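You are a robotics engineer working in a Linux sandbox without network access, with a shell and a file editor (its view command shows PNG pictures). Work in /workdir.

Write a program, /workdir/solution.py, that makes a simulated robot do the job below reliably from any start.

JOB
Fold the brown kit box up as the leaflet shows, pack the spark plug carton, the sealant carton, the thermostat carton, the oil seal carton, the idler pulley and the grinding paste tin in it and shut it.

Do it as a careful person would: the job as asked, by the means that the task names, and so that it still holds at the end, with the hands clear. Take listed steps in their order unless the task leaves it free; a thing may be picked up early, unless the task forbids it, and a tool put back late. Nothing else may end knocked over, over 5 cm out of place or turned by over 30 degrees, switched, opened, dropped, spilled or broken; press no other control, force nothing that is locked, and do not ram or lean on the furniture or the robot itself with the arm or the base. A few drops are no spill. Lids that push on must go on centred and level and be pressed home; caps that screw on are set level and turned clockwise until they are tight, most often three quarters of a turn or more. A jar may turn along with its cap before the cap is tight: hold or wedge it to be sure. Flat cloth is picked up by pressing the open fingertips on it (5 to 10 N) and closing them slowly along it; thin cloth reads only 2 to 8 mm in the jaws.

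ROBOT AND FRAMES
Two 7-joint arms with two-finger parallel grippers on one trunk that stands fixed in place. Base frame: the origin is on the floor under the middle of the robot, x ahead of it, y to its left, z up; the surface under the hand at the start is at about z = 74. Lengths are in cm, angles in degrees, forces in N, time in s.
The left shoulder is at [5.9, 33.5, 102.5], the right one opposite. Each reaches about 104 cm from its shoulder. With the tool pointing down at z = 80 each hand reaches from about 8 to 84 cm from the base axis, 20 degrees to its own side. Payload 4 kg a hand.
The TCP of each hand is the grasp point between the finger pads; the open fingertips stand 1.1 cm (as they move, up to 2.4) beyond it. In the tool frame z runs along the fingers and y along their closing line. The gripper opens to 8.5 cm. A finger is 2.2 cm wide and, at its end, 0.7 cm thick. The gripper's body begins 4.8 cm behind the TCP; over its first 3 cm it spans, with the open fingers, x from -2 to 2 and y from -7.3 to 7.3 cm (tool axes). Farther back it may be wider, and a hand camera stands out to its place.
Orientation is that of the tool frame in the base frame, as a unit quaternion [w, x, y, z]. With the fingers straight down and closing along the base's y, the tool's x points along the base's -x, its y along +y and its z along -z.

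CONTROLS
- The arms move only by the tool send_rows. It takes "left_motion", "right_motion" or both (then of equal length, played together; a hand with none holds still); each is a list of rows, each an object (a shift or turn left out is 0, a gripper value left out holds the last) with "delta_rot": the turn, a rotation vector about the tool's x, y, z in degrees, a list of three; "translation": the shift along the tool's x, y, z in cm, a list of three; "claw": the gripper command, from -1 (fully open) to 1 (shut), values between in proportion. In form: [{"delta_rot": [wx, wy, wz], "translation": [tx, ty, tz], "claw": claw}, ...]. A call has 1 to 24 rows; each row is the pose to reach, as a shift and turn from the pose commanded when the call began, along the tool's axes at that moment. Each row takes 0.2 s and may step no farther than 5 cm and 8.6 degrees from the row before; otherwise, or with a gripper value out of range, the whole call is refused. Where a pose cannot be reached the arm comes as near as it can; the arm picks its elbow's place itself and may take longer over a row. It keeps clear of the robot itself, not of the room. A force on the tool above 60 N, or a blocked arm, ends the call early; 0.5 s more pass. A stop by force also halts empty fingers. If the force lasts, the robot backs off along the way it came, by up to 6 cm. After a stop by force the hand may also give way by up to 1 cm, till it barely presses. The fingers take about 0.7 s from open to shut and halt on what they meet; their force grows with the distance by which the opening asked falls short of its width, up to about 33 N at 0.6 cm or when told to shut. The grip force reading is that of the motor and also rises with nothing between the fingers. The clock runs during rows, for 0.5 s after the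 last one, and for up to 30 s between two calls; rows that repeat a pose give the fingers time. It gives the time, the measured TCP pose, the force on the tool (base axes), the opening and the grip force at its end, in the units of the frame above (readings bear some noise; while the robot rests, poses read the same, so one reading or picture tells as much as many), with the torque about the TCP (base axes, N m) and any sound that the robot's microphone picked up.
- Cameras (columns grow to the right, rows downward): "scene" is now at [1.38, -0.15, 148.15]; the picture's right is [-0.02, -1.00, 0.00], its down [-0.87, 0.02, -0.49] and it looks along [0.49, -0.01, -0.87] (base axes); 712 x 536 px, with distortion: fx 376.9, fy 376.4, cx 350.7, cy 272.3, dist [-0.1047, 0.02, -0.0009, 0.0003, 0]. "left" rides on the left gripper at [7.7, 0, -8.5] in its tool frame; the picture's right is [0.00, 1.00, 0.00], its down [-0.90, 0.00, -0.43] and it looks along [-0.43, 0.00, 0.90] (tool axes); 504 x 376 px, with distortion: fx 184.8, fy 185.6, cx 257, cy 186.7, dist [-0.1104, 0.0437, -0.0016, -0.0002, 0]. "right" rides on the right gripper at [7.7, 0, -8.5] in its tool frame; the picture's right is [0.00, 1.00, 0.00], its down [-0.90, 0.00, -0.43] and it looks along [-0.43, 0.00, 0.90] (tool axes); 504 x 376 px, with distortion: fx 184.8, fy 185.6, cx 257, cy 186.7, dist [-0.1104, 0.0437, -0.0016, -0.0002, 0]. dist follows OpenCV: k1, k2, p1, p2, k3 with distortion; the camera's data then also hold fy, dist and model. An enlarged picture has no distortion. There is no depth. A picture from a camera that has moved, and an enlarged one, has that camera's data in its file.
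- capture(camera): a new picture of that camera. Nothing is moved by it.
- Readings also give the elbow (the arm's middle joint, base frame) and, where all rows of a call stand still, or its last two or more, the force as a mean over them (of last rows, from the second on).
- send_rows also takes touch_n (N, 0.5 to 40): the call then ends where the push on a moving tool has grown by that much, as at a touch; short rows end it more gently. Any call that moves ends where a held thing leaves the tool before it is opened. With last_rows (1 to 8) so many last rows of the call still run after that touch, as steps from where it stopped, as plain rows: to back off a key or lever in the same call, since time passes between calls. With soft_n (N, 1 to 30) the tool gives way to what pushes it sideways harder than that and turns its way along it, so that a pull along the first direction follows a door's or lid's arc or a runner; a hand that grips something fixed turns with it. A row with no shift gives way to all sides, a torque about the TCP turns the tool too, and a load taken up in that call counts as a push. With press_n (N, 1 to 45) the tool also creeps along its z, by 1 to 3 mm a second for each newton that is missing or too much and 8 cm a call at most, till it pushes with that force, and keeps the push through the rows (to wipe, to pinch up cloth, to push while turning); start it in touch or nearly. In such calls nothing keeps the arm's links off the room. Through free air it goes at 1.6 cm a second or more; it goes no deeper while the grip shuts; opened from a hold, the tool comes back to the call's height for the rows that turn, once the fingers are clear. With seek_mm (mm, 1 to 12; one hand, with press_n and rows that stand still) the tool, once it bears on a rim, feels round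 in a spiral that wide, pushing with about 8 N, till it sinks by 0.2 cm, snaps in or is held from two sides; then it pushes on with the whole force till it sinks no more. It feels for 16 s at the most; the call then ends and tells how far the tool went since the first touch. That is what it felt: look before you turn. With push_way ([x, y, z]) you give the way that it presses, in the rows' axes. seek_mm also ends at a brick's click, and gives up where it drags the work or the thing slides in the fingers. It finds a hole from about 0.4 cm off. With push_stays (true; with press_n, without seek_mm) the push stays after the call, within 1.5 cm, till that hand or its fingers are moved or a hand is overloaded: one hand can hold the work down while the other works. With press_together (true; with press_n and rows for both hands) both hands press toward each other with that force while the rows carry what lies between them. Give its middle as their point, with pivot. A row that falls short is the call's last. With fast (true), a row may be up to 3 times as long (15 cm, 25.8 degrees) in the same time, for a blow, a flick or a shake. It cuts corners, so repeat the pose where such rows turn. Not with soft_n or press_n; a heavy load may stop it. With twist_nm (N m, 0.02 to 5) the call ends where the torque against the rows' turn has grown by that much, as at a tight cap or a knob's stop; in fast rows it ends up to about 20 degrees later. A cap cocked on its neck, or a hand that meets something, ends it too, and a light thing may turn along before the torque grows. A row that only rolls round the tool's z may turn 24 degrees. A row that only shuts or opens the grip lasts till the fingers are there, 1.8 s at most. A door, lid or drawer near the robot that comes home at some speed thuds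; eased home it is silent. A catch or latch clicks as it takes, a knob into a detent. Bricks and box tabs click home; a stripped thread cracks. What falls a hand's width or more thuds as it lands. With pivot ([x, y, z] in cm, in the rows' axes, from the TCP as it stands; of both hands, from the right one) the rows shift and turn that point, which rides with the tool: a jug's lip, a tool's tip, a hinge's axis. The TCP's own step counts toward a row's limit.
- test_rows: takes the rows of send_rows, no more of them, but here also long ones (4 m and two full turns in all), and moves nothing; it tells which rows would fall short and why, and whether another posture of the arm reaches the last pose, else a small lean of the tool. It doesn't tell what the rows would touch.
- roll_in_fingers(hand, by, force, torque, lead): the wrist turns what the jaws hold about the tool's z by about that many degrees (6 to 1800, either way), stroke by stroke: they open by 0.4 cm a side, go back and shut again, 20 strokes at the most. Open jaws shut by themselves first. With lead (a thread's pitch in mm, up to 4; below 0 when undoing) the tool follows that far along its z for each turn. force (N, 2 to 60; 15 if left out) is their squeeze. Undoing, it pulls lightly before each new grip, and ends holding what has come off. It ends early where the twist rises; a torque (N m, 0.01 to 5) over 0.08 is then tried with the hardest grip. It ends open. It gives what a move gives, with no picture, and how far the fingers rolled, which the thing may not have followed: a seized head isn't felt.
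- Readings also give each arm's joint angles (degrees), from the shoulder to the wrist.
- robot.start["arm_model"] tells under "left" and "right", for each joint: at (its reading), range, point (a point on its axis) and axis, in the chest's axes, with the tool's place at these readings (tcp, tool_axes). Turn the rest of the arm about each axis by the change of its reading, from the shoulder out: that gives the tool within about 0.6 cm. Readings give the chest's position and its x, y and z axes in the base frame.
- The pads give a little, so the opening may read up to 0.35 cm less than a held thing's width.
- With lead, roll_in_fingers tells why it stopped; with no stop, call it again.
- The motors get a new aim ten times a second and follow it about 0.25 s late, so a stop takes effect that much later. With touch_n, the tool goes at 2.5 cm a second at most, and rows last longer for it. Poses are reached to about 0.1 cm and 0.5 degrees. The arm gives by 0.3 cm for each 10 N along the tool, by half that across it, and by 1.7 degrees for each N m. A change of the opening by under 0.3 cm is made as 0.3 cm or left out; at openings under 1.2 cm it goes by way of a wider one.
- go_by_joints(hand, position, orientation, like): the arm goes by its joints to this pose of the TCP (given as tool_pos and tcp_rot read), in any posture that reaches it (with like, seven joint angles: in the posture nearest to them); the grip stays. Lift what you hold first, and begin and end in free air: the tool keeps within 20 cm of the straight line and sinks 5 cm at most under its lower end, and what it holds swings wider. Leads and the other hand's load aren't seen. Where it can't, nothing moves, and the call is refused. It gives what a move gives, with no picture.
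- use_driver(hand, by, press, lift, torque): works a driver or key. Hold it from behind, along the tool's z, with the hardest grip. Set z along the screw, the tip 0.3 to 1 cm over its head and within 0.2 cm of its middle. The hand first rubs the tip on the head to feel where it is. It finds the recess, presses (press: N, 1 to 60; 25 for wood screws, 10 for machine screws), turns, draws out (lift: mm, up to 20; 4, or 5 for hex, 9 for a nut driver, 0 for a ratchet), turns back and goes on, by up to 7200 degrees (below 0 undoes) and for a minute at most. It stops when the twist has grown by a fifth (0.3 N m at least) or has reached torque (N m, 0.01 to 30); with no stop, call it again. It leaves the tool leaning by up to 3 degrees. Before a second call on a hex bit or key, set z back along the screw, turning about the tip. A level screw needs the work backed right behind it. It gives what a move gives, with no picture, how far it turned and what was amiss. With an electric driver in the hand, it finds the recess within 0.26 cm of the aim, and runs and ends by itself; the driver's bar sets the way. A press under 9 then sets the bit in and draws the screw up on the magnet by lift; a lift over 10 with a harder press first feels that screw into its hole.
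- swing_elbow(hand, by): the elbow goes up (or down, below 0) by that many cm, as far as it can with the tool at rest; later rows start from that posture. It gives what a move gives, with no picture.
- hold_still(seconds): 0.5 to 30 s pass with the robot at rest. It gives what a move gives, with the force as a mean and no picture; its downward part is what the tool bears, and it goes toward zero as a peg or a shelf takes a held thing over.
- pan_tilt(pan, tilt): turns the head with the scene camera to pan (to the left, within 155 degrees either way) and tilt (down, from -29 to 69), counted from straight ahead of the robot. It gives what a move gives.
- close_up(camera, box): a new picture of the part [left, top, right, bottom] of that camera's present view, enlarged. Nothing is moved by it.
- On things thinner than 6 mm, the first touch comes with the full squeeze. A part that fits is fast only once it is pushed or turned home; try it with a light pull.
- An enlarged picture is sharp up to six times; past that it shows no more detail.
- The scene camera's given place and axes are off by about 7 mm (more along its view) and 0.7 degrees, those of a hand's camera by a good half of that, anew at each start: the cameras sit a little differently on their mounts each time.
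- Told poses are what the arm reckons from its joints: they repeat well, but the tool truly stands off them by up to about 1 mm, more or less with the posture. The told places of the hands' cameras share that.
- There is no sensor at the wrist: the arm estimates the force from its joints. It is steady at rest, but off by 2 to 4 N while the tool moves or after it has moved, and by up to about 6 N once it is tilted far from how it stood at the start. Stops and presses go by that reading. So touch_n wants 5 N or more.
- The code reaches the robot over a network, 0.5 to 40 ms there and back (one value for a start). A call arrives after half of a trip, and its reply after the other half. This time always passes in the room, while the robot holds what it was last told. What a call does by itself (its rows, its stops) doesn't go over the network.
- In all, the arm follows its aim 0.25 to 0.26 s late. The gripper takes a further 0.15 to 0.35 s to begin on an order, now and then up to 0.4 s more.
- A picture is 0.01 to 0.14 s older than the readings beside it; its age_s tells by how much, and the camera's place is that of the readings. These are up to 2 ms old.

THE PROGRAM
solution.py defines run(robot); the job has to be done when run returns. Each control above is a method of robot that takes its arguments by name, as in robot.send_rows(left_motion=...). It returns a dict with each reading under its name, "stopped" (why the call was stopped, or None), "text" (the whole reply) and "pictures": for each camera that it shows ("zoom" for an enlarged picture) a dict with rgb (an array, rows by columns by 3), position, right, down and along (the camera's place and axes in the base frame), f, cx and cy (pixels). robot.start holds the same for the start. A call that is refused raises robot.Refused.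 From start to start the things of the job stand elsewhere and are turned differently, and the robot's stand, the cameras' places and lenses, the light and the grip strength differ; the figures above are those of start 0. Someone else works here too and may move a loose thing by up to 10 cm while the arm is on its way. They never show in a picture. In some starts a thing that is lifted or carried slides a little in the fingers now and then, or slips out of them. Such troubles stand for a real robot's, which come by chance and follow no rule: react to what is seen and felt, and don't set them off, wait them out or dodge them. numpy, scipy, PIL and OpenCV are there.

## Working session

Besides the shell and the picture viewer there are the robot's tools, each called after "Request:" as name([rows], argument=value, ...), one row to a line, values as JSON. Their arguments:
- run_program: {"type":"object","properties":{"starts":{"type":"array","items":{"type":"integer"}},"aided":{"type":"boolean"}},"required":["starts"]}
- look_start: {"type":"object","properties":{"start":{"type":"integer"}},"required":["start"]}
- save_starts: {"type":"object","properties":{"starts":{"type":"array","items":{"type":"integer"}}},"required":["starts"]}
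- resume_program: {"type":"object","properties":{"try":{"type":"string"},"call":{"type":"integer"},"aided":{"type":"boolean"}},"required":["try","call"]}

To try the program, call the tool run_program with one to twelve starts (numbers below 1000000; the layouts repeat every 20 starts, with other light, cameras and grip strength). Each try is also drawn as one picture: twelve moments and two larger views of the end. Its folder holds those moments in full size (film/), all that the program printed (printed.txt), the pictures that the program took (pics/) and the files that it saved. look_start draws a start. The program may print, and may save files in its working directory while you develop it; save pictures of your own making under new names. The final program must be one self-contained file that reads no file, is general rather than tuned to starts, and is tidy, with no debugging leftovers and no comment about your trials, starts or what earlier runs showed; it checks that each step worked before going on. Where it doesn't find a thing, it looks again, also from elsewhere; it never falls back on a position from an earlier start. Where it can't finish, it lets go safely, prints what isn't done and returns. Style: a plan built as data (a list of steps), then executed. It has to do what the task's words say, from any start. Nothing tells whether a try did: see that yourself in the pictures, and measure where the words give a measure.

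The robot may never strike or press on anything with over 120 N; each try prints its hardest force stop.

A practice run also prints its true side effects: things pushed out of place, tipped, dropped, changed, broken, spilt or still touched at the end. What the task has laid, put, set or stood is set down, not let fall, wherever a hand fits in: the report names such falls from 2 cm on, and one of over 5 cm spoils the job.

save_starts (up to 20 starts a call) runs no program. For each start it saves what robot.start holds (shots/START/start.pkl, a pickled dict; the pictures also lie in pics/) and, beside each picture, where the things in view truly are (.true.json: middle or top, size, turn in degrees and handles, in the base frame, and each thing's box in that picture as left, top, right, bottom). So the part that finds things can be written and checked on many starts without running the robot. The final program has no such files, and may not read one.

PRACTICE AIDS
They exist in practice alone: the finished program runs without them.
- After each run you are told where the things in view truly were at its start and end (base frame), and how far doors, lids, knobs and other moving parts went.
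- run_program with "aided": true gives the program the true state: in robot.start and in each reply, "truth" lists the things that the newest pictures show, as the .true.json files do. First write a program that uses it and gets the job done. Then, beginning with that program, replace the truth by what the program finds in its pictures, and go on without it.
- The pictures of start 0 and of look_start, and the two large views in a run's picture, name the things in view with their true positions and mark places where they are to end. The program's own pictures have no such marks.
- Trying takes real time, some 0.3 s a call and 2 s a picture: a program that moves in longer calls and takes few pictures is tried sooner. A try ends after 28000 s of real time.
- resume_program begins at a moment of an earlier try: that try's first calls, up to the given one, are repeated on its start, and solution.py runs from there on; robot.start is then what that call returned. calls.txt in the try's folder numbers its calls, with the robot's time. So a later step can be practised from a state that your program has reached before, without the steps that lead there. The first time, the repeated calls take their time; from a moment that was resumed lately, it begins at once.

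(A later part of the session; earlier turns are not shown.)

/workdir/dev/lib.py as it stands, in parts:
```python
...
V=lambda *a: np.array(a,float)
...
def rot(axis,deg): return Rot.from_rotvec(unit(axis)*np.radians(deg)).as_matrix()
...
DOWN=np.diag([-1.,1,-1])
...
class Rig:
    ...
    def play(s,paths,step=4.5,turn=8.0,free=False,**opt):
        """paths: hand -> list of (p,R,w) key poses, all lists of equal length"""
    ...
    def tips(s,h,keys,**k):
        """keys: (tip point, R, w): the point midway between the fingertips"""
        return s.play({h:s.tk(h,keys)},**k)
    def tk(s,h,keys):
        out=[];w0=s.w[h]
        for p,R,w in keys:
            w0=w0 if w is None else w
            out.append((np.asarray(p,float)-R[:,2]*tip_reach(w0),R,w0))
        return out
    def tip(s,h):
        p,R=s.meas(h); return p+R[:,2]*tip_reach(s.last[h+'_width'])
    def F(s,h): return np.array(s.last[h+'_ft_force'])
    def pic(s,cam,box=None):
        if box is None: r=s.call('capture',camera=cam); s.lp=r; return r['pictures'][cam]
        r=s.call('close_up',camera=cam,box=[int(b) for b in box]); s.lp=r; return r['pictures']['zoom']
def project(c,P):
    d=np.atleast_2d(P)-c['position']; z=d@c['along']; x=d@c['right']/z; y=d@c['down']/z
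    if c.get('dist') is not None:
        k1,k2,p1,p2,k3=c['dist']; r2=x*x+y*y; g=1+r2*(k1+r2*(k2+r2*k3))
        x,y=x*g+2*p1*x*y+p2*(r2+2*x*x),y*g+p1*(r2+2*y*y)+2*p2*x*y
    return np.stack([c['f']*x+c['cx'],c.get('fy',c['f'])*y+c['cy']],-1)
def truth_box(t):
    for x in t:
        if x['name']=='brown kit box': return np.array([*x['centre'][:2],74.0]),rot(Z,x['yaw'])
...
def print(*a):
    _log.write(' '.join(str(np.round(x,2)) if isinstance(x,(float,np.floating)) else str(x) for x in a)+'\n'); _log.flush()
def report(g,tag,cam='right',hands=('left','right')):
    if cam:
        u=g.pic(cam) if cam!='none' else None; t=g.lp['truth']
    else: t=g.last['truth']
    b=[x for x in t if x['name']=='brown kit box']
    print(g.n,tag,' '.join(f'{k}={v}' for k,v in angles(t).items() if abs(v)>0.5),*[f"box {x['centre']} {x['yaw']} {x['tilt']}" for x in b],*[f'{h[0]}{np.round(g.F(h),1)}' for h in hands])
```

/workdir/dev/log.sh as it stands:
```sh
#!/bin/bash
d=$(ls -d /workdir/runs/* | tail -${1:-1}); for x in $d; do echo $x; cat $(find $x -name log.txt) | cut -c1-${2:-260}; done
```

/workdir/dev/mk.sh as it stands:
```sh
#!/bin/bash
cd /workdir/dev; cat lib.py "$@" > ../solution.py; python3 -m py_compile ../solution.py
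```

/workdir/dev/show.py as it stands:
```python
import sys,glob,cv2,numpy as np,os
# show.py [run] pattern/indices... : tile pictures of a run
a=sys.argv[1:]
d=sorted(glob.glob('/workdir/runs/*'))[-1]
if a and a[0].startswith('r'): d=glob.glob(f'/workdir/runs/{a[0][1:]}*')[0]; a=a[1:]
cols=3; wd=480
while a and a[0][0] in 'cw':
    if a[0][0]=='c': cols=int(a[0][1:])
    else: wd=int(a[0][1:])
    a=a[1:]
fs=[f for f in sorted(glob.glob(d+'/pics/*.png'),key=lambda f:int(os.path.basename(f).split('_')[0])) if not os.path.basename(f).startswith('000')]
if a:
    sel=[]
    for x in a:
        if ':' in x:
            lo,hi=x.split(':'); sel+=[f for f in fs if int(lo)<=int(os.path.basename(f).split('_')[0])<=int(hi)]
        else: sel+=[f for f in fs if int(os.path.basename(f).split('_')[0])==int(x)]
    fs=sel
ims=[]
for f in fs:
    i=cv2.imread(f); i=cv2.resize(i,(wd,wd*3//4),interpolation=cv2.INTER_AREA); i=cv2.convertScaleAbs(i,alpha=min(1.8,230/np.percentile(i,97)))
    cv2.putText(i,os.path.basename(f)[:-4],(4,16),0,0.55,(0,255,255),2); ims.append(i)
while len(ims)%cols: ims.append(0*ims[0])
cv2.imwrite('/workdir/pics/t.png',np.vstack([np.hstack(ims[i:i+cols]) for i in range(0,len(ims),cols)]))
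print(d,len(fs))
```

Request:
run_program(starts=[10], aided=true)

```text
start 10: the program ran to its end; ended at 59 s after 33 calls; force stops 0; side effects: kit box is still touched; picture: runs/005_start10/film.png
truly, at the start (base frame, cm): brown kit box middle [44.5, -7.0, 74.1], turned 7.0 degrees; spark plug carton middle [34.7, 29.8, 75.2], turned 170.0 degrees; brown kit box inside top [44.5, -6.8, 74.3], turned 7.0 degrees; sealant carton middle [60.3, 31.9, 75.1], turned -80.0 degrees; thermostat carton middle [38.7, -40.7, 75.4], turned 18.0 degrees; oil seal carton middle [46.8, -35.7, 74.9], turned 6.0 degrees; idler pulley middle [59.6, -36.3, 75.2], turned -179.0 degrees; grinding paste tin middle [40.4, 40.0, 75.2], turned -179.0 degrees; brown kit box right lid wing middle [54.2, 15.7, 74.1], turned to 0.0 degrees (shut 90.0, open 0.0); brown kit box inner wall middle [46.4, -23.6, 74.1], turned to -0.0 degrees (shut 90.0, open 0.0); brown kit box wall top middle [46.1, -20.7, 74.1], turned to -0.0 degrees (shut 90.0, open 0.0); brown kit box lid middle [42.1, 14.0, 74.1], turned to 0.0 degrees (shut 90.0, open 0.0); brown kit box front wall middle [45.7, -17.8, 74.1], turned to -0.0 degrees (shut 90.0, open 0.0); brown kit box right back ear middle [56.5, 5.2, 74.1], turned to 0.0 degrees (shut 90.0, open 0.0); brown kit box lid flap middle [41.0, 23.8, 74.1], turned to 0.0 degrees (shut 90.0, open 0.0); brown kit box back wall middle [43.2, 3.8, 74.1], turned to -0.0 degrees (shut 90.0, open 0.0)
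truly, at the end (base frame, cm): brown kit box middle [44.7, -7.1, 74.1], turned 7.0 degrees; spark plug carton middle [34.7, 29.8, 75.2], turned 170.0 degrees; brown kit box inside top [44.6, -6.9, 74.3], turned 7.0 degrees; sealant carton middle [60.3, 31.9, 75.1], turned -80.0 degrees; thermostat carton middle [38.7, -40.7, 75.4], turned 18.0 degrees; oil seal carton middle [46.8, -35.7, 74.9], turned 6.0 degrees; idler pulley middle [59.6, -36.3, 75.2], turned -179.0 degrees; grinding paste tin middle [40.4, 40.0, 75.2], turned -179.0 degrees; brown kit box back wall middle [43.4, 3.7, 74.1], turned to 0.1 degrees (shut 90.0, open 0.0); brown kit box left side middle [31.4, -8.7, 74.2], turned to 0.9 degrees (shut 90.0, open 0.0); brown kit box left front ear middle [32.7, -19.4, 74.2], turned to -0.0 degrees (shut 90.0, open 0.0); brown kit box right side middle [57.9, -5.5, 74.2], turned to 0.0 degrees (shut 90.0, open 0.0); brown kit box right back ear middle [56.6, 5.2, 74.2], turned to 0.1 degrees (shut 90.0, open 0.0); brown kit box left back ear middle [30.2, 2.0, 74.2], turned to 0.0 degrees (shut 90.0, open 0.0); brown kit box lid middle [42.1, 13.9, 74.2], turned to -0.1 degrees (shut 90.0, open 0.0); brown kit box front wall middle [46.0, -17.8, 74.1], turned to -0.0 degrees (shut 90.0, open 0.0)
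truly, parts that move: brown kit box right lid wing turns from 90 (shut) to 0 (open) degrees: 0 at the start, 0 to 0 on the way, 0 at the end; brown kit box inner wall turns from 90 (shut) to 0 (open) degrees: -0 at the start, -0 to -0 on the way, -0 at the end; brown kit box wall top turns from 90 (shut) to 0 (open) degrees: -0 at the start, -0 to -0 on the way, -0 at the end; brown kit box lid turns from 90 (shut) to 0 (open) degrees: 0 at the start, -0.1 to 0 on the way, -0.1 at the end; brown kit box front wall turns from 90 (shut) to 0 (open) degrees: -0 at the start, -0 to -0 on the way, -0 at the end; brown kit box right back ear turns from 90 (shut) to 0 (open) degrees: 0 at the start, 0 to 0.1 on the way, 0.1 at the end; brown kit box lid flap turns from 90 (shut) to 0 (open) degrees: 0 at the start, 0 to 0 on the way, 0 at the end; brown kit box back wall turns from 90 (shut) to 0 (open) degrees: -0 at the start, -0 to 0.1 on the way, 0.1 at the end
```

```bash
cd /workdir; dev/log.sh; python3 dev/show.py c4 w360
```

```text
/workdir/runs/005_start10
0.2 [0.04 4.08 0.37] [-1.8 -1.   4.6]
0 [0.04 4.08 0.35] [-2.1 -0.8  6.5]
-0.2 [0.06 4.09 0.32] [-3.   0.1 10.1]
-0.4 [0.06 4.09 0.3 ] [-4.2  1.2 14.5]
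-17.5 [-17.53  -3.     0.13] [-0.4 -0.9  0.7]
-17.0 [-17.07  -2.95   0.2 ] [-2.2 -0.5  0.3]
-16.9 [-17.01  -2.94   0.16] [-5.1 -0.4 -0.4]
-16.8 [-16.98  -2.98   0.14] [-4.4  0.3  0.9]
11 contact  box [44.6, -7.0, 74.1] 7.0 0 l[-2.5  0.2 13.9] r[-4.4  0.3  0.9]
13 arc 5 left side=2.4 box [44.6, -7.1, 74.1] 7.0 0 l[-1.8 -0.5 13. ] r[-1.5  1.1 -0.9]
14 arc 10 left side=1.0 box [44.7, -7.1, 74.1] 7.0 0 l[-1.9 -0.5 13.4] r[-0.4 -1.   0.5]
15 arc 20 left side=1.0 box [44.7, -7.1, 74.1] 7.0 0 l[-1.9 -0.3 13.6] r[-0.1 -0.5 -0.4]
16 arc 40 left side=1.0 box [44.7, -7.1, 74.1] 7.0 0 l[-1.8 -0.4 13.4] r[-1.7 -1.3 -1.8]
17 arc 60 left side=1.0 box [44.7, -7.1, 74.1] 7.0 0 l[-1.8 -0.3 13.5] r[-2.2  0.8 -1.4]
19 x -13 left side=1.0 box [44.7, -7.1, 74.1] 7.0 0 l[-1.7 -0.4 13.3] r[-0.4 -0.2  0.6]
21 rest left side=1.0 box [44.7, -7.1, 74.1] 7.0 0 l[-1.9 -0.1 13.7] r[ 0.4  1.6 -0.7]
22 x -11.9 left side=1.0 box [44.7, -7.1, 74.1] 7.0 0 l[-1.8 -0.4 13.5] r[-0.2 -1.5  1.9]
24 rest left side=1.0 box [44.7, -7.1, 74.1] 7.0 0 l[-1.7 -0.4 13.4] r[-0.3 -1.2 -0.2]
25 x -10 left side=0.9 box [44.7, -7.1, 74.1] 7.0 0 l[-1.8 -0.3 13.7] r[-2.6 -1.8 -1.9]
27 rest left side=0.9 box [44.7, -7.1, 74.1] 7.0 0 l[-1.6 -0.6 13.3] r[ 0.9 -1.  -1.6]
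28 x -8.5 left side=0.9 box [44.7, -7.1, 74.1] 7.0 0 l[-1.8 -0.6 13.5] r[-1.4  0.3 -0.3]
30 rest left side=0.9 box [44.7, -7.1, 74.1] 7.0 0 l[-1.5 -1.  12.9] r[ 0.8  0.8 -0.9]
33 rest left side=0.9 box [44.7, -7.1, 74.1] 7.0 0 l[-1.5 -1.  13.1] r[ 1.3  0.8 -0.6]
/workdir/runs/005_start10 8
```

```bash
cd /workdir/dev; cat > e3.py <<'EOF'
def run(robot):
    g=Rig(robot); sc=robot.start['pictures']['scene']
    O,B=truth_box(robot.start['truth']); W=lambda *a:O+B@V(*a)
    def zoom(P,r):
        u,v=project(sc,P)[0]; p=g.pic('scene',[u-r*1.33,v-r,u+r*1.33,v+r]); return p
    def low(R,w=0):
        c=np.array([R@V(sx*1.1,sy*(w/2+0.66),0) for sx in(-1,1) for sy in (-1,1)]); return c
    RL=B@rot(X,-25)@DOWN; RR=B@DOWN
    g.play({'left':g.tk('left',[(W(0,8,15),RL,0),(W(0,5,2),RL,0)]),'right':g.tk('right',[(W(-18.5,-4,18),RR,0),(W(-18.5,-4,2.5),RR,0)])},free=True)
    g.tips('left',[(W(0,5,1.5),RL,0)],free=True)
    g.tips('left',[(W(0,5,-0.8),RL,0)],step=0.5); print(B.T@(g.tip('left')-O),g.F('left'))
    for name,R in (('side0',B@DOWN),('side20',B@rot(Y,-20)@DOWN),('back0',B@rot(Z,90)@DOWN),('back15',B@rot(Y,-15)@rot(Z,90)@DOWN)):
        O=truth_box(g.last['truth'])[0]
        c=low(R)@B; off=V(-c[:,0].max(),0,-c[:,2].min())
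        P=lambda x,z: W(*(V(x,-4,z)+off))
        g.tips('right',[(P(-17,3),R,0),(P(-17,1),R,0)],free=True);g.tips('right',[(P(-17,0.5),R,0)],free=True)
        print(name,g.last['right_joint angles'])
        g.tips('right',[(P(-16.5,0.0),R,0)]); report(g,'down',None)
        g.tips('right',[(P(-15.75,0.0),R,0)],step=0.2); report(g,'in',None)
        for x,z in ((-15.5,0.5),(-15.2,1.0),(-14.7,1.8)):
            g.tips('right',[(P(x,z),R,0)],step=0.2); report(g,f'up {z}',None)
        zoom(W(-13,-3,2),40)
        g.tips('right',[(P(-18,1.8),R,0)],step=1); report(g,'rest',None)
        g.tips('right',[(P(-18,5),R,0),(P(-15,5),R,0),(P(-15,0.25),R,0),(P(-15,0.25),R,0),(P(-15,3),R,0)],step=1); report(g,'flat',None)
EOF
./mk.sh e3.py
```

```text
(no output)
```

Request:
run_program(starts=[10], aided=true)

```text
start 10: the program ran to its end; ended at 61 s after 43 calls; force stops 0; side effects: kit box is still touched; picture: runs/006_start10/film.png
truly, at the start (base frame, cm): brown kit box middle [44.5, -7.0, 74.1], turned 7.0 degrees; spark plug carton middle [34.7, 29.8, 75.2], turned 170.0 degrees; brown kit box inside top [44.5, -6.8, 74.3], turned 7.0 degrees; sealant carton middle [60.3, 31.9, 75.1], turned -80.0 degrees; thermostat carton middle [38.7, -40.7, 75.4], turned 18.0 degrees; oil seal carton middle [46.8, -35.7, 74.9], turned 6.0 degrees; idler pulley middle [59.6, -36.3, 75.2], turned -179.0 degrees; grinding paste tin middle [40.4, 40.0, 75.2], turned -179.0 degrees; brown kit box right lid wing middle [54.2, 15.7, 74.1], turned to 0.0 degrees (shut 90.0, open 0.0); brown kit box inner wall middle [46.4, -23.6, 74.1], turned to -0.0 degrees (shut 90.0, open 0.0); brown kit box wall top middle [46.1, -20.7, 74.1], turned to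 -0.0 degrees (shut 90.0, open 0.0); brown kit box lid middle [42.1, 14.0, 74.1], turned to 0.0 degrees (shut 90.0, open 0.0); brown kit box front wall middle [45.7, -17.8, 74.1], turned to -0.0 degrees (shut 90.0, open 0.0); brown kit box right back ear middle [56.5, 5.2, 74.1], turned to 0.0 degrees (shut 90.0, open 0.0); brown kit box lid flap middle [41.0, 23.8, 74.1], turned to 0.0 degrees (shut 90.0, open 0.0); brown kit box back wall middle [43.2, 3.8, 74.1], turned to -0.0 degrees (shut 90.0, open 0.0)
truly, at the end (base frame, cm): brown kit box middle [44.8, -7.2, 74.1], turned 7.0 degrees; spark plug carton middle [34.7, 29.8, 75.2], turned 170.0 degrees; brown kit box inside top [44.8, -7.0, 74.3], turned 7.0 degrees; sealant carton middle [60.3, 31.9, 75.1], turned -80.0 degrees; thermostat carton middle [38.7, -40.7, 75.4], turned 18.0 degrees; oil seal carton middle [46.8, -35.7, 74.9], turned 6.0 degrees; idler pulley middle [59.6, -36.3, 75.2], turned -179.0 degrees; grinding paste tin middle [40.4, 40.0, 75.2], turned -179.0 degrees; brown kit box back wall middle [43.5, 3.6, 74.2], turned to 0.1 degrees (shut 90.0, open 0.0); brown kit box left side middle [31.6, -8.8, 74.2], turned to 0.1 degrees (shut 90.0, open 0.0); brown kit box left front ear middle [33.0, -19.5, 74.2], turned to 0.0 degrees (shut 90.0, open 0.0); brown kit box right back ear middle [56.7, 5.2, 74.2], turned to 0.1 degrees (shut 90.0, open 0.0); brown kit box left back ear middle [30.3, 1.9, 74.2], turned to 0.1 degrees (shut 90.0, open 0.0); brown kit box right side middle [58.0, -5.5, 74.2], turned to 0.1 degrees (shut 90.0, open 0.0); brown kit box lid middle [42.2, 13.8, 74.2], turned to -0.1 degrees (shut 90.0, open 0.0); brown kit box front wall middle [46.2, -17.9, 74.2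], turned to 0.0 degrees (shut 90.0, open 0.0)
truly, parts that move: brown kit box right lid wing turns from 90 (shut) to 0 (open) degrees: 0 at the start, 0 to 0 on the way, 0 at the end; brown kit box inner wall turns from 90 (shut) to 0 (open) degrees: -0 at the start, -0 to -0 on the way, -0 at the end; brown kit box wall top turns from 90 (shut) to 0 (open) degrees: -0 at the start, -0 to -0 on the way, -0 at the end; brown kit box lid turns from 90 (shut) to 0 (open) degrees: 0 at the start, -0.2 to 0 on the way, -0.1 at the end; brown kit box front wall turns from 90 (shut) to 0 (open) degrees: -0 at the start, -0 to -0 on the way, 0 at the end; brown kit box right back ear turns from 90 (shut) to 0 (open) degrees: 0 at the start, 0 to 0.1 on the way, 0.1 at the end; brown kit box lid flap turns from 90 (shut) to 0 (open) degrees: 0 at the start, 0 to 0 on the way, 0 at the end; brown kit box back wall turns from 90 (shut) to 0 (open) degrees: -0 at the start, -0 to 0.2 on the way, 0.1 at the end
```

```bash
cd /workdir; dev/log.sh; python3 dev/show.py c4 w360
```

```text
/workdir/runs/006_start10
[0.05 4.99 0.26] [-6.7  5.1 22.3]
side0 [14.5, 38.3, -39.0, 134.5, 60.2, 26.6, 82.8]
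6 down  box [44.5, -7.0, 74.1] 7.0 0 l[-6.4  4.9 22.5] r[-2.  -0.9  0. ]
7 in  box [44.6, -7.0, 74.1] 7.0 0 l[-5.   4.5 22.2] r[-4.7 -0.6  1. ]
8 up 0.5 left side=1.9 box [44.7, -7.1, 74.1] 7.0 0 l[-4.4  3.5 21.4] r[-4.8 -1.6 -0.1]
9 up 1.0 left side=1.4 box [44.7, -7.1, 74.1] 7.0 0 l[-4.3  3.6 21.7] r[ 0.4 -1.6 -0.6]
10 up 1.8 left side=1.4 box [44.7, -7.1, 74.1] 7.0 0 l[-4.3  3.6 21.6] r[ 0.  -0.6  0.9]
12 rest left side=1.4 box [44.7, -7.1, 74.1] 7.0 0 l[-4.1  3.5 21.6] r[ 2.4 -1.9  0.4]
13 flat  box [44.7, -7.1, 74.1] 7.0 0 l[-4.2  3.6 21.6] r[-0.6  0.4 -1.6]
side20 [23.6, 33.8, -43.3, 145.1, 92.6, 34.9, 37.0]
16 down  box [44.7, -7.1, 74.1] 7.0 0 l[-4.1  3.5 21.6] r[ 0.9 -0.5  1.6]
17 in  box [44.7, -7.1, 74.1] 7.0 0 l[-4.1  3.5 21.6] r[-2.3  0.8 -1.5]
18 up 0.5  box [44.7, -7.1, 74.1] 7.0 0 l[-4.   3.5 21.6] r[-0.8 -0.1  0.5]
19 up 1.0  box [44.7, -7.1, 74.1] 7.0 0 l[-4.   3.4 21.5] r[-0.7  1.7 -0.5]
20 up 1.8  box [44.7, -7.1, 74.1] 7.0 0 l[-4.   3.3 21.6] r[ 1.  -1.3 -0.8]
22 rest  box [44.7, -7.1, 74.1] 7.0 0 l[-4.   3.4 21.5] r[0.  0.5 1.1]
23 flat  box [44.7, -7.1, 74.1] 7.0 0 l[-3.9  3.4 21.5] r[ 0.5  0.6 -2.7]
back0 [0.2, 51.5, -62.7, 133.5, 73.6, 46.4, 159.7]
26 down  box [44.7, -7.1, 74.1] 7.0 0 l[-3.9  3.2 21.6] r[-0.9 -0.4  1.6]
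27 in  box [44.7, -7.1, 74.1] 7.0 0 l[-3.8  3.1 21.5] r[-2.8  0.9  0.6]
28 up 0.5 left side=5.0 box [44.7, -7.1, 74.1] 7.0 0 l[-3.2  2.9 21.3] r[-6.  -0.3 -2.8]
29 up 1.0  box [44.8, -7.1, 74.1] 7.0 0 l[-2.8  2.5 20.5] r[0.6 1.5 1.4]
30 up 1.8  box [44.8, -7.1, 74.1] 7.0 0 l[-2.8  2.7 20.9] r[-1.1  0.  -1.7]
32 rest  box [44.8, -7.1, 74.1] 7.0 0 l[-2.7  2.7 20.8] r[ 2.5 -0.9 -0.7]
33 flat  box [44.8, -7.1, 74.1] 7.0 0 l[-2.7  2.7 20.8] r[ 1.7 -0.4 -2.7]
back15 [7.5, 73.9, -85.6, 144.7, 92.5, 86.4, 125.1]
36 down  box [44.8, -7.1, 74.1] 7.0 0 l[-2.4  2.1 19.9] r[ 0.  -0.7  1.5]
37 in  box [44.8, -7.1, 74.1] 7.0 0 l[-2.7  2.6 20.7] r[-0.7 -1.1  0. ]
38 up 0.5  box [44.8, -7.1, 74.1] 7.0 0 l[-2.6  2.5 20.5] r[ 0.1  0.2 -1.4]
39 up 1.0  box [44.8, -7.1, 74.1] 7.0 0 l[-2.6  2.4 20.4] r[ 0.   0.8 -1.7]
40 up 1.8  box [44.8, -7.1, 74.1] 7.0 0 l[-2.6  2.4 20.5] r[ 0.  -1.6 -1.8]
42 rest  box [44.8, -7.1, 74.1] 7.0 0 l[-2.6  2.5 20.5] r[ 1.6 -2.   0.7]
43 flat  box [44.8, -7.2, 74.1] 7.0 0 l[-2.6  2.5 20.6] r[ 0.5 -0.2 -1.9]
/workdir/runs/006_start10 4
```

```bash
cd /workdir/dev; cat > e3.py <<'EOF'
def run(robot):
    g=Rig(robot); sc=robot.start['pictures']['scene']
    O,B=truth_box(robot.start['truth']); W=lambda *a:O+B@V(*a)
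    def zoom(P,r):
        u,v=project(sc,P)[0]; p=g.pic('scene',[u-r*1.33,v-r,u+r*1.33,v+r]); return p
    RL=B@rot(X,-25)@DOWN; RR=B@rot(Z,90)@DOWN
    g.play({'left':g.tk('left',[(W(0,8,15),RL,0),(W(0,7,2),RL,0)]),'right':g.tk('right',[(W(-18.5,-4,18),RR,0),(W(-18.5,-4,2.5),RR,0)])},free=True)
    g.tips('left',[(W(0,7,1.5),RL,0)],free=True)
    g.tips('left',[(W(0,7,-0.8),RL,0)],step=0.5); print(B.T@(g.tip('left')-O),g.F('left'))
    for name,t,w in (('pad5',5,6),('pad12',12,4),('pad20',20,4),('back0',0,0),('back12',12,0)):
        O=truth_box(g.last['truth'])[0]
        R=B@rot(Y,-t)@rot(Z,90)@DOWN
        s=np.sin(np.radians(t)); c=np.cos(np.radians(t))
        off=V(w/2*c,0,(w/2+0.66)*s) if w else V(-0.66*c,0,0.66*s)
        P=lambda x,z: W(*(V(x,-4,z)+off))
        g.tips('right',[(P(-17,3),R,w),(P(-17,1),R,w)],free=True);g.tips('right',[(P(-17,0.5),R,w)],free=True)
        print(name,g.last['right_joint angles'])
        g.tips('right',[(P(-16.5,-0.05),R,w)]); report(g,'down',None)
        g.tips('right',[(P(-15.65,-0.05),R,w)],step=0.2); report(g,'in',None)
        for x,z in ((-15.4,0.5),(-15.1,1.0),(-14.6,1.8),(-13.7,3.0)):
            g.tips('right',[(P(x,z),R,w)],step=0.2); report(g,f'up {z}',None)
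        zoom(W(-13,-3,2),40)
        g.tips('right',[(P(-15,3),R,w)],step=1); report(g,'rest',None)
        g.tips('right',[(P(-15,6),R,w),(W(-13,-4,6),RR,0),(W(-13,-4,5),RR,0),(W(-15,-4,0.25),RR,0),(W(-15,-4,0.25),RR,0),(W(-15,-4,3),RR,0)],step=1); report(g,'flat',None)
EOF
./mk.sh e3.py
```

```text
(no output)
```

Request:
run_program(starts=[8], aided=true)

```text
start 8: the program ran to its end; ended at 81 s after 58 calls; force stops 0; side effects: kit box is still touched; picture: runs/007_start8/film.png
truly, at the start (base frame, cm): brown kit box middle [57.3, -7.8, 74.1], turned -12.0 degrees; spark plug carton middle [50.3, 32.0, 75.2], turned -80.0 degrees; brown kit box inside top [57.3, -7.6, 74.3], turned -12.0 degrees; sealant carton middle [82.1, 26.1, 75.1], turned 116.0 degrees; thermostat carton middle [42.3, -30.4, 75.4], turned -28.0 degrees; oil seal carton middle [47.0, -42.9, 74.9], turned 136.0 degrees; idler pulley middle [72.9, -37.5, 75.2], turned 147.0 degrees; grinding paste tin middle [60.2, 37.0, 75.2], turned -136.0 degrees; brown kit box inner wall middle [53.8, -24.1, 74.1], turned to -0.0 degrees (shut 90.0, open 0.0); brown kit box wall top middle [54.4, -21.3, 74.1], turned to -0.0 degrees (shut 90.0, open 0.0); brown kit box front wall middle [55.0, -18.4, 74.1], turned to -0.0 degrees (shut 90.0, open 0.0); brown kit box right front ear middle [68.1, -21.1, 74.1], turned to -0.0 degrees (shut 90.0, open 0.0); brown kit box left lid wing middle [49.8, 15.8, 74.1], turned to 0.0 degrees (shut 90.0, open 0.0); brown kit box left front ear middle [42.0, -15.5, 74.1], turned to -0.0 degrees (shut 90.0, open 0.0); brown kit box lid middle [61.7, 12.9, 74.1], turned to 0.0 degrees (shut 90.0, open 0.0); brown kit box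 lid flap middle [63.8, 22.5, 74.1], turned to 0.0 degrees (shut 90.0, open 0.0)
truly, at the end (base frame, cm): brown kit box middle [58.2, -7.9, 74.1], turned -10.0 degrees; spark plug carton middle [50.3, 32.0, 75.2], turned -80.0 degrees; brown kit box inside top [58.2, -7.8, 74.3], turned -10.0 degrees; sealant carton middle [82.1, 26.1, 75.1], turned 116.0 degrees; thermostat carton middle [42.3, -30.4, 75.4], turned -28.0 degrees; oil seal carton middle [47.0, -42.9, 74.9], turned 136.0 degrees; idler pulley middle [72.9, -37.5, 75.2], turned 147.0 degrees; grinding paste tin middle [60.2, 37.0, 75.2], turned -136.0 degrees; brown kit box back wall middle [60.1, 2.7, 74.1], turned to 0.1 degrees (shut 90.0, open 0.0); brown kit box left side middle [45.1, -5.7, 74.1], turned to 0.0 degrees (shut 90.0, open 0.0); brown kit box left front ear middle [43.3, -16.3, 74.2], turned to 0.1 degrees (shut 90.0, open 0.0); brown kit box lid middle [61.8, 12.9, 74.2], turned to -0.0 degrees (shut 90.0, open 0.0); brown kit box left back ear middle [46.9, 4.9, 74.2], turned to 1.1 degrees (shut 90.0, open 0.0); brown kit box right back ear middle [73.2, 0.4, 74.2], turned to 1.3 degrees (shut 90.0, open 0.0); brown kit box right side middle [71.3, -10.2, 74.2], turned to 0.0 degrees (shut 90.0, open 0.0); brown kit box front wall middle [56.4, -18.6, 74.1], turned to -0.0 degrees (shut 90.0, open 0.0)
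truly, parts that move: brown kit box inner wall turns from 90 (shut) to 0 (open) degrees: -0 at the start, -0 to -0 on the way, -0 at the end; brown kit box wall top turns from 90 (shut) to 0 (open) degrees: -0 at the start, -0 to -0 on the way, -0 at the end; brown kit box front wall turns from 90 (shut) to 0 (open) degrees: -0 at the start, -0 to -0 on the way, -0 at the end; brown kit box right front ear turns from 90 (shut) to 0 (open) degrees: -0 at the start, -0 to -0 on the way, -0 at the end; brown kit box left lid wing turns from 90 (shut) to 0 (open) degrees: 0 at the start, 0 to 0 on the way, 0 at the end; brown kit box left front ear turns from 90 (shut) to 0 (open) degrees: -0 at the start, -0 to 0.1 on the way, 0.1 at the end; brown kit box lid turns from 90 (shut) to 0 (open) degrees: 0 at the start, -0.1 to 0 on the way, -0 at the end; brown kit box lid flap turns from 90 (shut) to 0 (open) degrees: 0 at the start, 0 to 0 on the way, 0 at the end
```

```bash
cd /workdir; dev/log.sh; python3 dev/show.py c4 w360
```

```text
/workdir/runs/007_start8
[0.11 6.94 0.3 ] [-4.2  3.7 17.9]
pad5 [-3.0, 63.2, -67.2, 109.6, 74.5, 63.1, 159.9]
6 down  box [57.3, -7.8, 74.1] -12.0 0 l[-3.8  3.3 17.9] r[-0.4 -0.4  0.7]
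7 in  box [57.4, -7.8, 74.1] -12.0 0 l[-2.8  2.9 17.9] r[-3.9 -0.5 -1.1]
8 up 0.5 left side=3.9 box [57.5, -7.9, 74.1] -12.0 0 l[-1.3  1.6 16.9] r[-5.1 -2.2 -3.5]
9 up 1.0 back wall=0.6 left side=7.7 right back ear=0.6 box [57.7, -7.9, 74.2] -12.0 1 l[ 1.1  1.  16.2] r[-5.7 -1.4 -3.8]
10 up 1.8 right back ear=1.2 left back ear=1.2 box [57.9, -7.9, 74.1] -11.0 0 l[ 2.7 -0.2 15.7] r[-1.6  0.2 -1.5]
11 up 3.0 right back ear=1.2 left back ear=1.2 box [57.9, -7.9, 74.1] -11.0 0 l[ 2.3 -0.1 15.7] r[-1.3 -0.6 -1.8]
13 rest right back ear=1.2 left back ear=1.2 box [57.9, -7.9, 74.1] -11.0 0 l[ 2.5 -0.1 15.4] r[ 0.2 -2.   0. ]
14 flat right back ear=1.2 left back ear=1.2 box [57.9, -7.9, 74.1] -11.0 0 l[ 2.3  0.  15.6] r[-1.   0.1 -1.9]
pad12 [1.7, 59.3, -64.6, 115.5, 81.2, 62.6, 148.0]
17 down right back ear=1.2 left back ear=1.2 box [57.9, -7.9, 74.1] -11.0 0 l[ 1.6  0.2 16. ] r[-0.7 -0.2 -0.6]
18 in right back ear=1.1 left back ear=1.2 box [57.9, -7.9, 74.1] -11.0 0 l[ 2.2  0.1 15.6] r[-3.9  1.2 -0.7]
19 up 0.5 right back ear=1.1 left back ear=1.2 box [57.9, -7.9, 74.1] -11.0 0 l[ 2.2 -0.1 15.6] r[ 0.2 -0.7 -2.7]
20 up 1.0 right back ear=1.1 left back ear=1.2 box [57.9, -7.9, 74.1] -11.0 0 l[ 2.1  0.1 15.7] r[ 0.1 -0.7 -2. ]
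21 up 1.8 right back ear=1.1 left back ear=1.2 box [57.9, -7.9, 74.1] -11.0 0 l[ 2.1  0.2 15.6] r[-0.2  0.1 -1.6]
22 up 3.0 right back ear=1.1 left back ear=1.2 box [57.9, -7.9, 74.1] -11.0 0 l[ 1.8  0.1 15.9] r[-0.8 -0.1 -0.5]
24 rest right back ear=1.1 left back ear=1.2 box [57.9, -7.9, 74.1] -11.0 0 l[ 2.1  0.  15.5] r[ 0.7 -0.6 -0.5]
25 flat right back ear=1.1 left back ear=1.2 box [57.9, -7.9, 74.1] -11.0 0 l[ 2.   0.  15.7] r[-1.4 -0.1 -1.6]
pad20 [7.9, 56.6, -60.3, 120.2, 88.2, 63.3, 136.0]
28 down right back ear=1.1 left back ear=1.2 box [57.9, -7.9, 74.1] -11.0 0 l[ 1.8  0.1 15.7] r[-1.  -0.5  0.2]
29 in right back ear=1.1 left back ear=1.2 box [57.9, -7.9, 74.1] -11.0 0 l[ 2.   0.2 15.7] r[-4.7 -1.3 -0.4]
30 up 0.5 right back ear=1.1 left back ear=1.2 box [57.9, -7.9, 74.1] -11.0 0 l[ 2.   0.1 15.7] r[-2.  -2.  -1.9]
31 up 1.0 right back ear=1.1 left back ear=1.2 box [57.9, -7.9, 74.1] -11.0 0 l[ 1.8 -0.1 15.9] r[-1.9 -1.9 -1.6]
32 up 1.8 right back ear=1.1 left back ear=1.2 box [57.9, -7.9, 74.1] -11.0 0 l[ 2.   0.  15.8] r[-1.5 -1.6 -0.9]
33 up 3.0 right back ear=1.1 left back ear=1.2 box [57.9, -7.9, 74.1] -11.0 0 l[ 2.  -0.1 15.5] r[-2.7 -2.4 -1.3]
35 rest right back ear=1.1 left back ear=1.2 box [57.9, -7.9, 74.1] -11.0 0 l[ 1.9  0.1 15.5] r[-1.5 -2.  -0.7]
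36 flat right back ear=1.1 left back ear=1.2 box [57.9, -7.9, 74.1] -11.0 0 l[ 1.7  0.1 15.8] r[-0.3 -0.1 -0.3]
back0 [-2.7, 62.2, -66.7, 109.8, 68.5, 61.2, 162.4]
39 down right back ear=1.1 left back ear=1.2 box [57.9, -7.9, 74.1] -11.0 0 l[ 1.8  0.  15.6] r[-1.5 -0.1  1. ]
40 in right back ear=1.1 left back ear=1.2 box [57.9, -7.9, 74.1] -11.0 0 l[ 1.9 -0.1 15.7] r[-4.4  1.2  2.4]
41 up 0.5 left side=3.6 left back ear=1.2 right back ear=1.1 box [57.9, -8.0, 74.1] -11.0 0 l[ 2.4 -0.9 15.3] r[-6.4  0.3 -2.3]
42 up 1.0 left side=8.4 left back ear=1.2 right back ear=1.1 box [58.1, -8.0, 74.2] -10.0 0 l[ 3.7 -1.2 14.9] r[-7.5 -2.  -3.2]
43 up 1.8 right back ear=1.4 left back ear=1.1 box [58.3, -7.9, 74.1] -10.0 0 l[ 4.4 -0.7 14.6] r[-1.  -1.  -0.4]
44 up 3.0 right back ear=1.4 left back ear=1.1 box [58.3, -7.9, 74.1] -10.0 0 l[ 4.6 -0.7 14.7] r[-1.2 -0.3 -0.8]
46 rest right back ear=1.4 left back ear=1.1 box [58.3, -7.9, 74.1] -10.0 0 l[ 4.4 -0.8 14.5] r[-0.1 -1.8 -1.2]
47 flat right back ear=1.3 left back ear=1.1 box [58.2, -7.9, 74.1] -10.0 0 l[ 4.4 -0.7 14.6] r[-1.2 -1.8 -0.7]
back12 [5.2, 56.2, -60.6, 117.5, 79.4, 58.0, 145.1]
50 down right back ear=1.3 left back ear=1.1 box [58.2, -7.9, 74.1] -10.0 0 l[ 4.3 -0.5 14.7] r[-2.3 -0.2  1.4]
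51 in left back ear=1.1 right back ear=1.3 box [58.2, -7.9, 74.1] -10.0 0 l[ 3.9 -0.5 14.9] r[-2.2 -0.1  1.4]
52 up 0.5 left back ear=1.1 right back ear=1.3 box [58.2, -7.9, 74.1] -10.0 0 l[ 4.2 -0.7 14.6] r[-1.3  0.2  0. ]
53 up 1.0 left back ear=1.1 right back ear=1.3 box [58.2, -7.9, 74.1] -10.0 0 l[ 4.1 -0.6 14.8] r[-0.5  0.   0. ]
54 up 1.8 left back ear=1.1 right back ear=1.3 box [58.2, -7.9, 74.1] -10.0 0 l[ 4.  -0.3 15. ] r[-0.1 -0.4 -0.3]
55 up 3.0 left back ear=1.1 right back ear=1.3 box [58.2, -7.9, 74.1] -10.0 0 l[ 4.  -0.5 14.8] r[-0.2 -1.4 -0.5]
57 rest left back ear=1.1 right back ear=1.3 box [58.2, -7.9, 74.1] -10.0 0 l[ 4.2 -0.4 14.8] r[ 0.6 -1.1  0.5]
58 flat left back ear=1.1 right back ear=1.3 box [58.2, -7.9, 74.1] -10.0 0 l[ 3.8 -0.3 14.8] r[-1.1 -0.7 -0.9]
/workdir/runs/007_start8 5
```

```bash
cd /workdir/dev; cat >> lib.py <<'EOF'
def box_fit(t):
    """box pose from the truth, using the pivots for a finer yaw"""
    O,B=truth_box(t)
    for x in t:
        if x['name'] in('brown kit box left side','brown kit box right side') and x['name'].endswith('left side'):
            a=np.array(x['axis']); B=rot(Z,np.degrees(np.arctan2(-a[0],a[1])))
    return O,B
EOF
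cat > e3.py <<'EOF'
def run(robot):
    g=Rig(robot); sc=robot.start['pictures']['scene']
    O,B=truth_box(robot.start['truth']); W=lambda *a:O+B@V(*a)
    def zoom(P,r):
        u,v=project(sc,P)[0]; p=g.pic('scene',[u-r*1.33,v-r,u+r*1.33,v+r]); return p
    RL=B@rot(X,-20)@rot(Z,-90)@DOWN; RR=B@rot(Z,90)@DOWN
    g.play({'left':g.tk('left',[(W(-6,9,15),RL,0),(W(-6,7,2),RL,0)]),'right':g.tk('right',[(W(-18.5,-4,18),RR,0),(W(-18.5,-4,2.5),RR,0)])},free=True)
    for name,t,w,pre,slope,step in (('back0',0,0,0.4,0.3,0.3),('back0',0,0,0.6,0.5,1.0),('back-4',-4,0,0.5,0.3,0.3),('pad0',0,3,0.5,0.3,0.3),('pad2',2,6,0.6,0.3,0.3),('pad2',2,6,0.6,0.5,1.0)):
        g.tips('left',[(W(-6,7,1.5),RL,0)],free=True)
        g.tips('left',[(W(-6,7,-1.0),RL,0)],step=0.5); print(B.T@(g.tip('left')-O),g.F('left'))
        O,B=box_fit(g.last['truth'])
        R=B@rot(Y,-t)@rot(Z,90)@DOWN
        s=np.sin(np.radians(t)); c=np.cos(np.radians(t))
        off=V(w/2*c,0,(w/2+0.66)*s) if w else V(-0.66*c,0,0.66*abs(s))
        if w==3: R=B@rot(Y,-7)@rot(Z,90)@DOWN; off=V(1.5,0,0.26)
        P=lambda x,z: W(*(V(x,-4,z)+off))
        g.tips('right',[(P(-17,3),R,w),(P(-17,1),R,w)],free=True);g.tips('right',[(P(-17,0.6),R,w)],free=True)
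        print(name,pre,slope,step)
        g.tips('right',[(P(-16.4,-0.1),R,w)]); report(g,'down',None)
        g.tips('right',[(P(-16+pre,-0.1),R,w)],step=0.2); report(g,'in',None)
        g.tips('right',[(P(-16+pre+slope*z+5.3-np.sqrt(5.3**2-z*z),z),R,w) for z in np.arange(step,2.5,step)]); report(g,f'up',None)
        zoom(W(-13,-3,2),40)
        g.tips('right',[(P(-17,2.5),R,w)],step=1); report(g,'rest',None)
        g.tips('right',[(P(-17,6),R,w),(W(-13,-4,6),RR,0),(W(-13,-4,5),RR,0),(W(-15,-4,0.25),RR,0),(W(-15,-4,0.25),RR,0),(W(-15,-4,3),RR,0)],step=1); report(g,'flat',None)
        g.tips('left',[(W(-6,7,2),RL,0)])
EOF
./mk.sh e3.py
```

```text
(no output)
```

Request:
run_program(starts=[8], aided=true)

```text
start 8: the program ran to its end; ended at 91 s after 67 calls; force stops 0; side effects: none; picture: runs/008_start8/film.png
truly, at the start (base frame, cm): brown kit box middle [57.3, -7.8, 74.1], turned -12.0 degrees; spark plug carton middle [50.3, 32.0, 75.2], turned -80.0 degrees; brown kit box inside top [57.3, -7.6, 74.3], turned -12.0 degrees; sealant carton middle [82.1, 26.1, 75.1], turned 116.0 degrees; thermostat carton middle [42.3, -30.4, 75.4], turned -28.0 degrees; oil seal carton middle [47.0, -42.9, 74.9], turned 136.0 degrees; idler pulley middle [72.9, -37.5, 75.2], turned 147.0 degrees; grinding paste tin middle [60.2, 37.0, 75.2], turned -136.0 degrees; brown kit box inner wall middle [53.8, -24.1, 74.1], turned to -0.0 degrees (shut 90.0, open 0.0); brown kit box wall top middle [54.4, -21.3, 74.1], turned to -0.0 degrees (shut 90.0, open 0.0); brown kit box front wall middle [55.0, -18.4, 74.1], turned to -0.0 degrees (shut 90.0, open 0.0); brown kit box right front ear middle [68.1, -21.1, 74.1], turned to -0.0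 degrees (shut 90.0, open 0.0); brown kit box left lid wing middle [49.8, 15.8, 74.1], turned to 0.0 degrees (shut 90.0, open 0.0); brown kit box left front ear middle [42.0, -15.5, 74.1], turned to -0.0 degrees (shut 90.0, open 0.0); brown kit box lid middle [61.7, 12.9, 74.1], turned to 0.0 degrees (shut 90.0, open 0.0); brown kit box lid flap middle [63.8, 22.5, 74.1], turned to 0.0 degrees (shut 90.0, open 0.0)
truly, at the end (base frame, cm): brown kit box middle [60.3, -7.8, 74.2], turned -8.0 degrees; spark plug carton middle [50.3, 32.0, 75.2], turned -80.0 degrees; brown kit box inside top [60.3, -7.6, 74.3], turned -8.0 degrees; sealant carton middle [82.1, 26.1, 75.1], turned 116.0 degrees; thermostat carton middle [42.3, -30.4, 75.4], turned -28.0 degrees; oil seal carton middle [47.0, -42.9, 74.9], turned 136.0 degrees; idler pulley middle [72.9, -37.5, 75.2], turned 147.0 degrees; grinding paste tin middle [60.2, 37.0, 75.2], turned -136.0 degrees; brown kit box left side middle [47.1, -5.9, 74.2], turned to -0.0 degrees (shut 90.0, open 0.0); brown kit box left front ear middle [45.6, -16.5, 74.2], turned to 0.1 degrees (shut 90.0, open 0.0); brown kit box left back ear middle [48.7, 4.8, 74.2], turned to 0.0 degrees (shut 90.0, open 0.0); brown kit box front wall middle [58.7, -18.5, 74.2], turned to 0.0 degrees (shut 90.0, open 0.0); brown kit box left lid wing middle [51.4, 15.2, 74.2], turned to 0.0 degrees (shut 90.0, open 0.0); brown kit box wall top middle [58.3, -21.5, 74.2], turned to -0.0 degrees (shut 90.0, open 0.0); brown kit box back wall middle [61.9, 2.9, 74.2], turned to -0.0 degrees (shut 90.0, open 0.0); brown kit box lid middle [63.4, 13.1, 74.2], turned to 0.0 degrees (shut 90.0, open 0.0)
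truly, parts that move: brown kit box inner wall turns from 90 (shut) to 0 (open) degrees: -0 at the start, -0 to -0 on the way, -0 at the end; brown kit box wall top turns from 90 (shut) to 0 (open) degrees: -0 at the start, -0 to -0 on the way, -0 at the end; brown kit box front wall turns from 90 (shut) to 0 (open) degrees: -0 at the start, -0 to -0 on the way, 0 at the end; brown kit box right front ear turns from 90 (shut) to 0 (open) degrees: -0 at the start, -0 to -0 on the way, -0 at the end; brown kit box left lid wing turns from 90 (shut) to 0 (open) degrees: 0 at the start, 0 to 0 on the way, 0 at the end; brown kit box left front ear turns from 90 (shut) to 0 (open) degrees: -0 at the start, -0 to 0.1 on the way, 0.1 at the end; brown kit box lid turns from 90 (shut) to 0 (open) degrees: 0 at the start, 0 to 0 on the way, 0 at the end; brown kit box lid flap turns from 90 (shut) to 0 (open) degrees: 0 at the start, 0 to 0 on the way, 0 at the end
```

```bash
cd /workdir; dev/log.sh; python3 dev/show.py c3 w400
```

```text
/workdir/runs/008_start8
[-7.74 13.23 15.46] [ 1.6 -0.7  1.3]
back0 0.4 0.3 0.3
6 down  box [57.3, -7.8, 74.1] -12.0 0 l[ 1.5 -0.8  1.4] r[-0.2 -0.2  0.7]
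7 in  box [57.6, -7.8, 74.2] -12.0 0 l[ 1.6 -0.9  1.4] r[-2.8 -0.7  2.2]
8 up  box [57.7, -7.8, 74.2] -12.0 0 l[ 1.5 -0.7  1.3] r[-0.8  0.2 -1.1]
10 rest  box [57.7, -7.8, 74.2] -12.0 0 l[ 1.6 -1.   1.4] r[-0.6 -0.4 -2.5]
11 flat  box [57.7, -7.8, 74.2] -12.0 0 l[ 1.2 -1.   1.5] r[-1.9  0.5 -1.4]
[-7.82 13.04 15.71] [-0.3 -0.1  0.5]
back0 0.6 0.5 1.0
17 down  box [57.7, -7.8, 74.2] -12.0 0 l[-0.6 -0.2  0. ] r[-3.8 -0.4  3.7]
18 in  box [58.2, -7.8, 74.2] -11.0 0 l[-0.4 -0.3  0.3] r[-4.3  0.   2.4]
19 up  box [58.3, -7.8, 74.2] -11.0 0 l[-0.4 -0.3  0.2] r[-0.6 -1.  -1.8]
21 rest  box [58.3, -7.8, 74.2] -11.0 0 l[-0.4 -0.2  0.2] r[ 0.1 -0.4 -0.5]
22 flat  box [58.3, -7.8, 74.2] -11.0 0 l[-0.3 -0.4  0.2] r[ 0.5 -0.3 -0.8]
[-7.99 13.2  15.27] [ 0.5 -1.3  0.2]
back-4 0.5 0.3 0.3
28 down  box [58.3, -7.8, 74.2] -11.0 0 l[ 0.3 -1.2  0.3] r[-2.5 -0.5  0.6]
29 in  box [58.7, -7.9, 74.2] -10.0 0 l[ 0.7 -1.1  0. ] r[-3.1  0.  -0.7]
30 up  box [58.7, -7.9, 74.2] -10.0 0 l[ 0.4 -1.1  0.1] r[-2.1 -1.6 -1.7]
32 rest  box [58.7, -7.9, 74.2] -10.0 0 l[ 0.5 -1.5  0.3] r[ 0.5 -2.3  0.3]
33 flat  box [58.7, -7.9, 74.2] -10.0 0 l[ 0.3 -1.5  0.3] r[-2.  -1.1 -1.5]
[-8.41 13.26 13.95] [ 0.6 -0.3  0.6]
pad0 0.5 0.3 0.3
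39 down  box [58.7, -7.9, 74.2] -10.0 0 l[ 0.8 -0.5  0.1] r[-1.2  1.5  3.1]
40 in  box [59.0, -7.9, 74.2] -10.0 0 l[ 0.6 -0.5  0.3] r[-3.3  1.7  2. ]
41 up  box [59.2, -7.9, 74.2] -10.0 0 l[ 0.4 -0.4  0.4] r[-0.3 -0.2 -1.1]
43 rest  box [59.2, -7.9, 74.2] -10.0 0 l[ 0.7 -0.5  0.2] r[ 0.9 -1.7 -1. ]
44 flat  box [59.2, -7.9, 74.2] -10.0 0 l[ 0.1 -0.4  0.1] r[-1.1 -0.6 -0.9]
[-8.77 13.48 12.66] [ 0.7 -0.5  1.5]
pad2 0.6 0.3 0.3
50 down  box [59.2, -7.9, 74.1] -10.0 0 l[ 0.6 -0.7  1.6] r[-2.8  0.1  2.8]
51 in  box [59.7, -7.8, 74.1] -9.0 0 l[ 0.9 -0.6  1.6] r[-3.6  1.2  2.5]
52 up  box [59.8, -7.8, 74.1] -9.0 0 l[ 0.7 -0.6  1.5] r[-1.1  0.1 -1.1]
54 rest  box [59.8, -7.8, 74.1] -9.0 0 l[ 0.6 -0.7  1.8] r[ 0.6 -0.5 -0.9]
55 flat  box [59.8, -7.8, 74.2] -9.0 0 l[ 0.4 -0.5  1.8] r[ 0.4 -1.5 -1.1]
[-9.02 13.56 12.03] [ 0.5 -0.2  0.2]
pad2 0.6 0.5 1.0
61 down  box [59.8, -7.8, 74.1] -9.0 0 l[0.2 0.1 0.2] r[-2.2 -0.5  4.7]
62 in  box [60.2, -7.8, 74.1] -9.0 0 l[ 0.3 -0.1  0.2] r[-3.2 -0.3  4.9]
63 up  box [60.3, -7.8, 74.2] -8.0 0 l[ 0.  -0.1  0. ] r[-1.5 -1.1 -1.2]
65 rest  box [60.3, -7.8, 74.2] -8.0 0 l[0.  0.1 0.1] r[-0.8 -1.7  0.2]
66 flat  box [60.3, -7.8, 74.2] -8.0 0 l[ 0.2 -0.2  0.1] r[-0.9 -0.6 -0.6]
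/workdir/runs/008_start8 6
```

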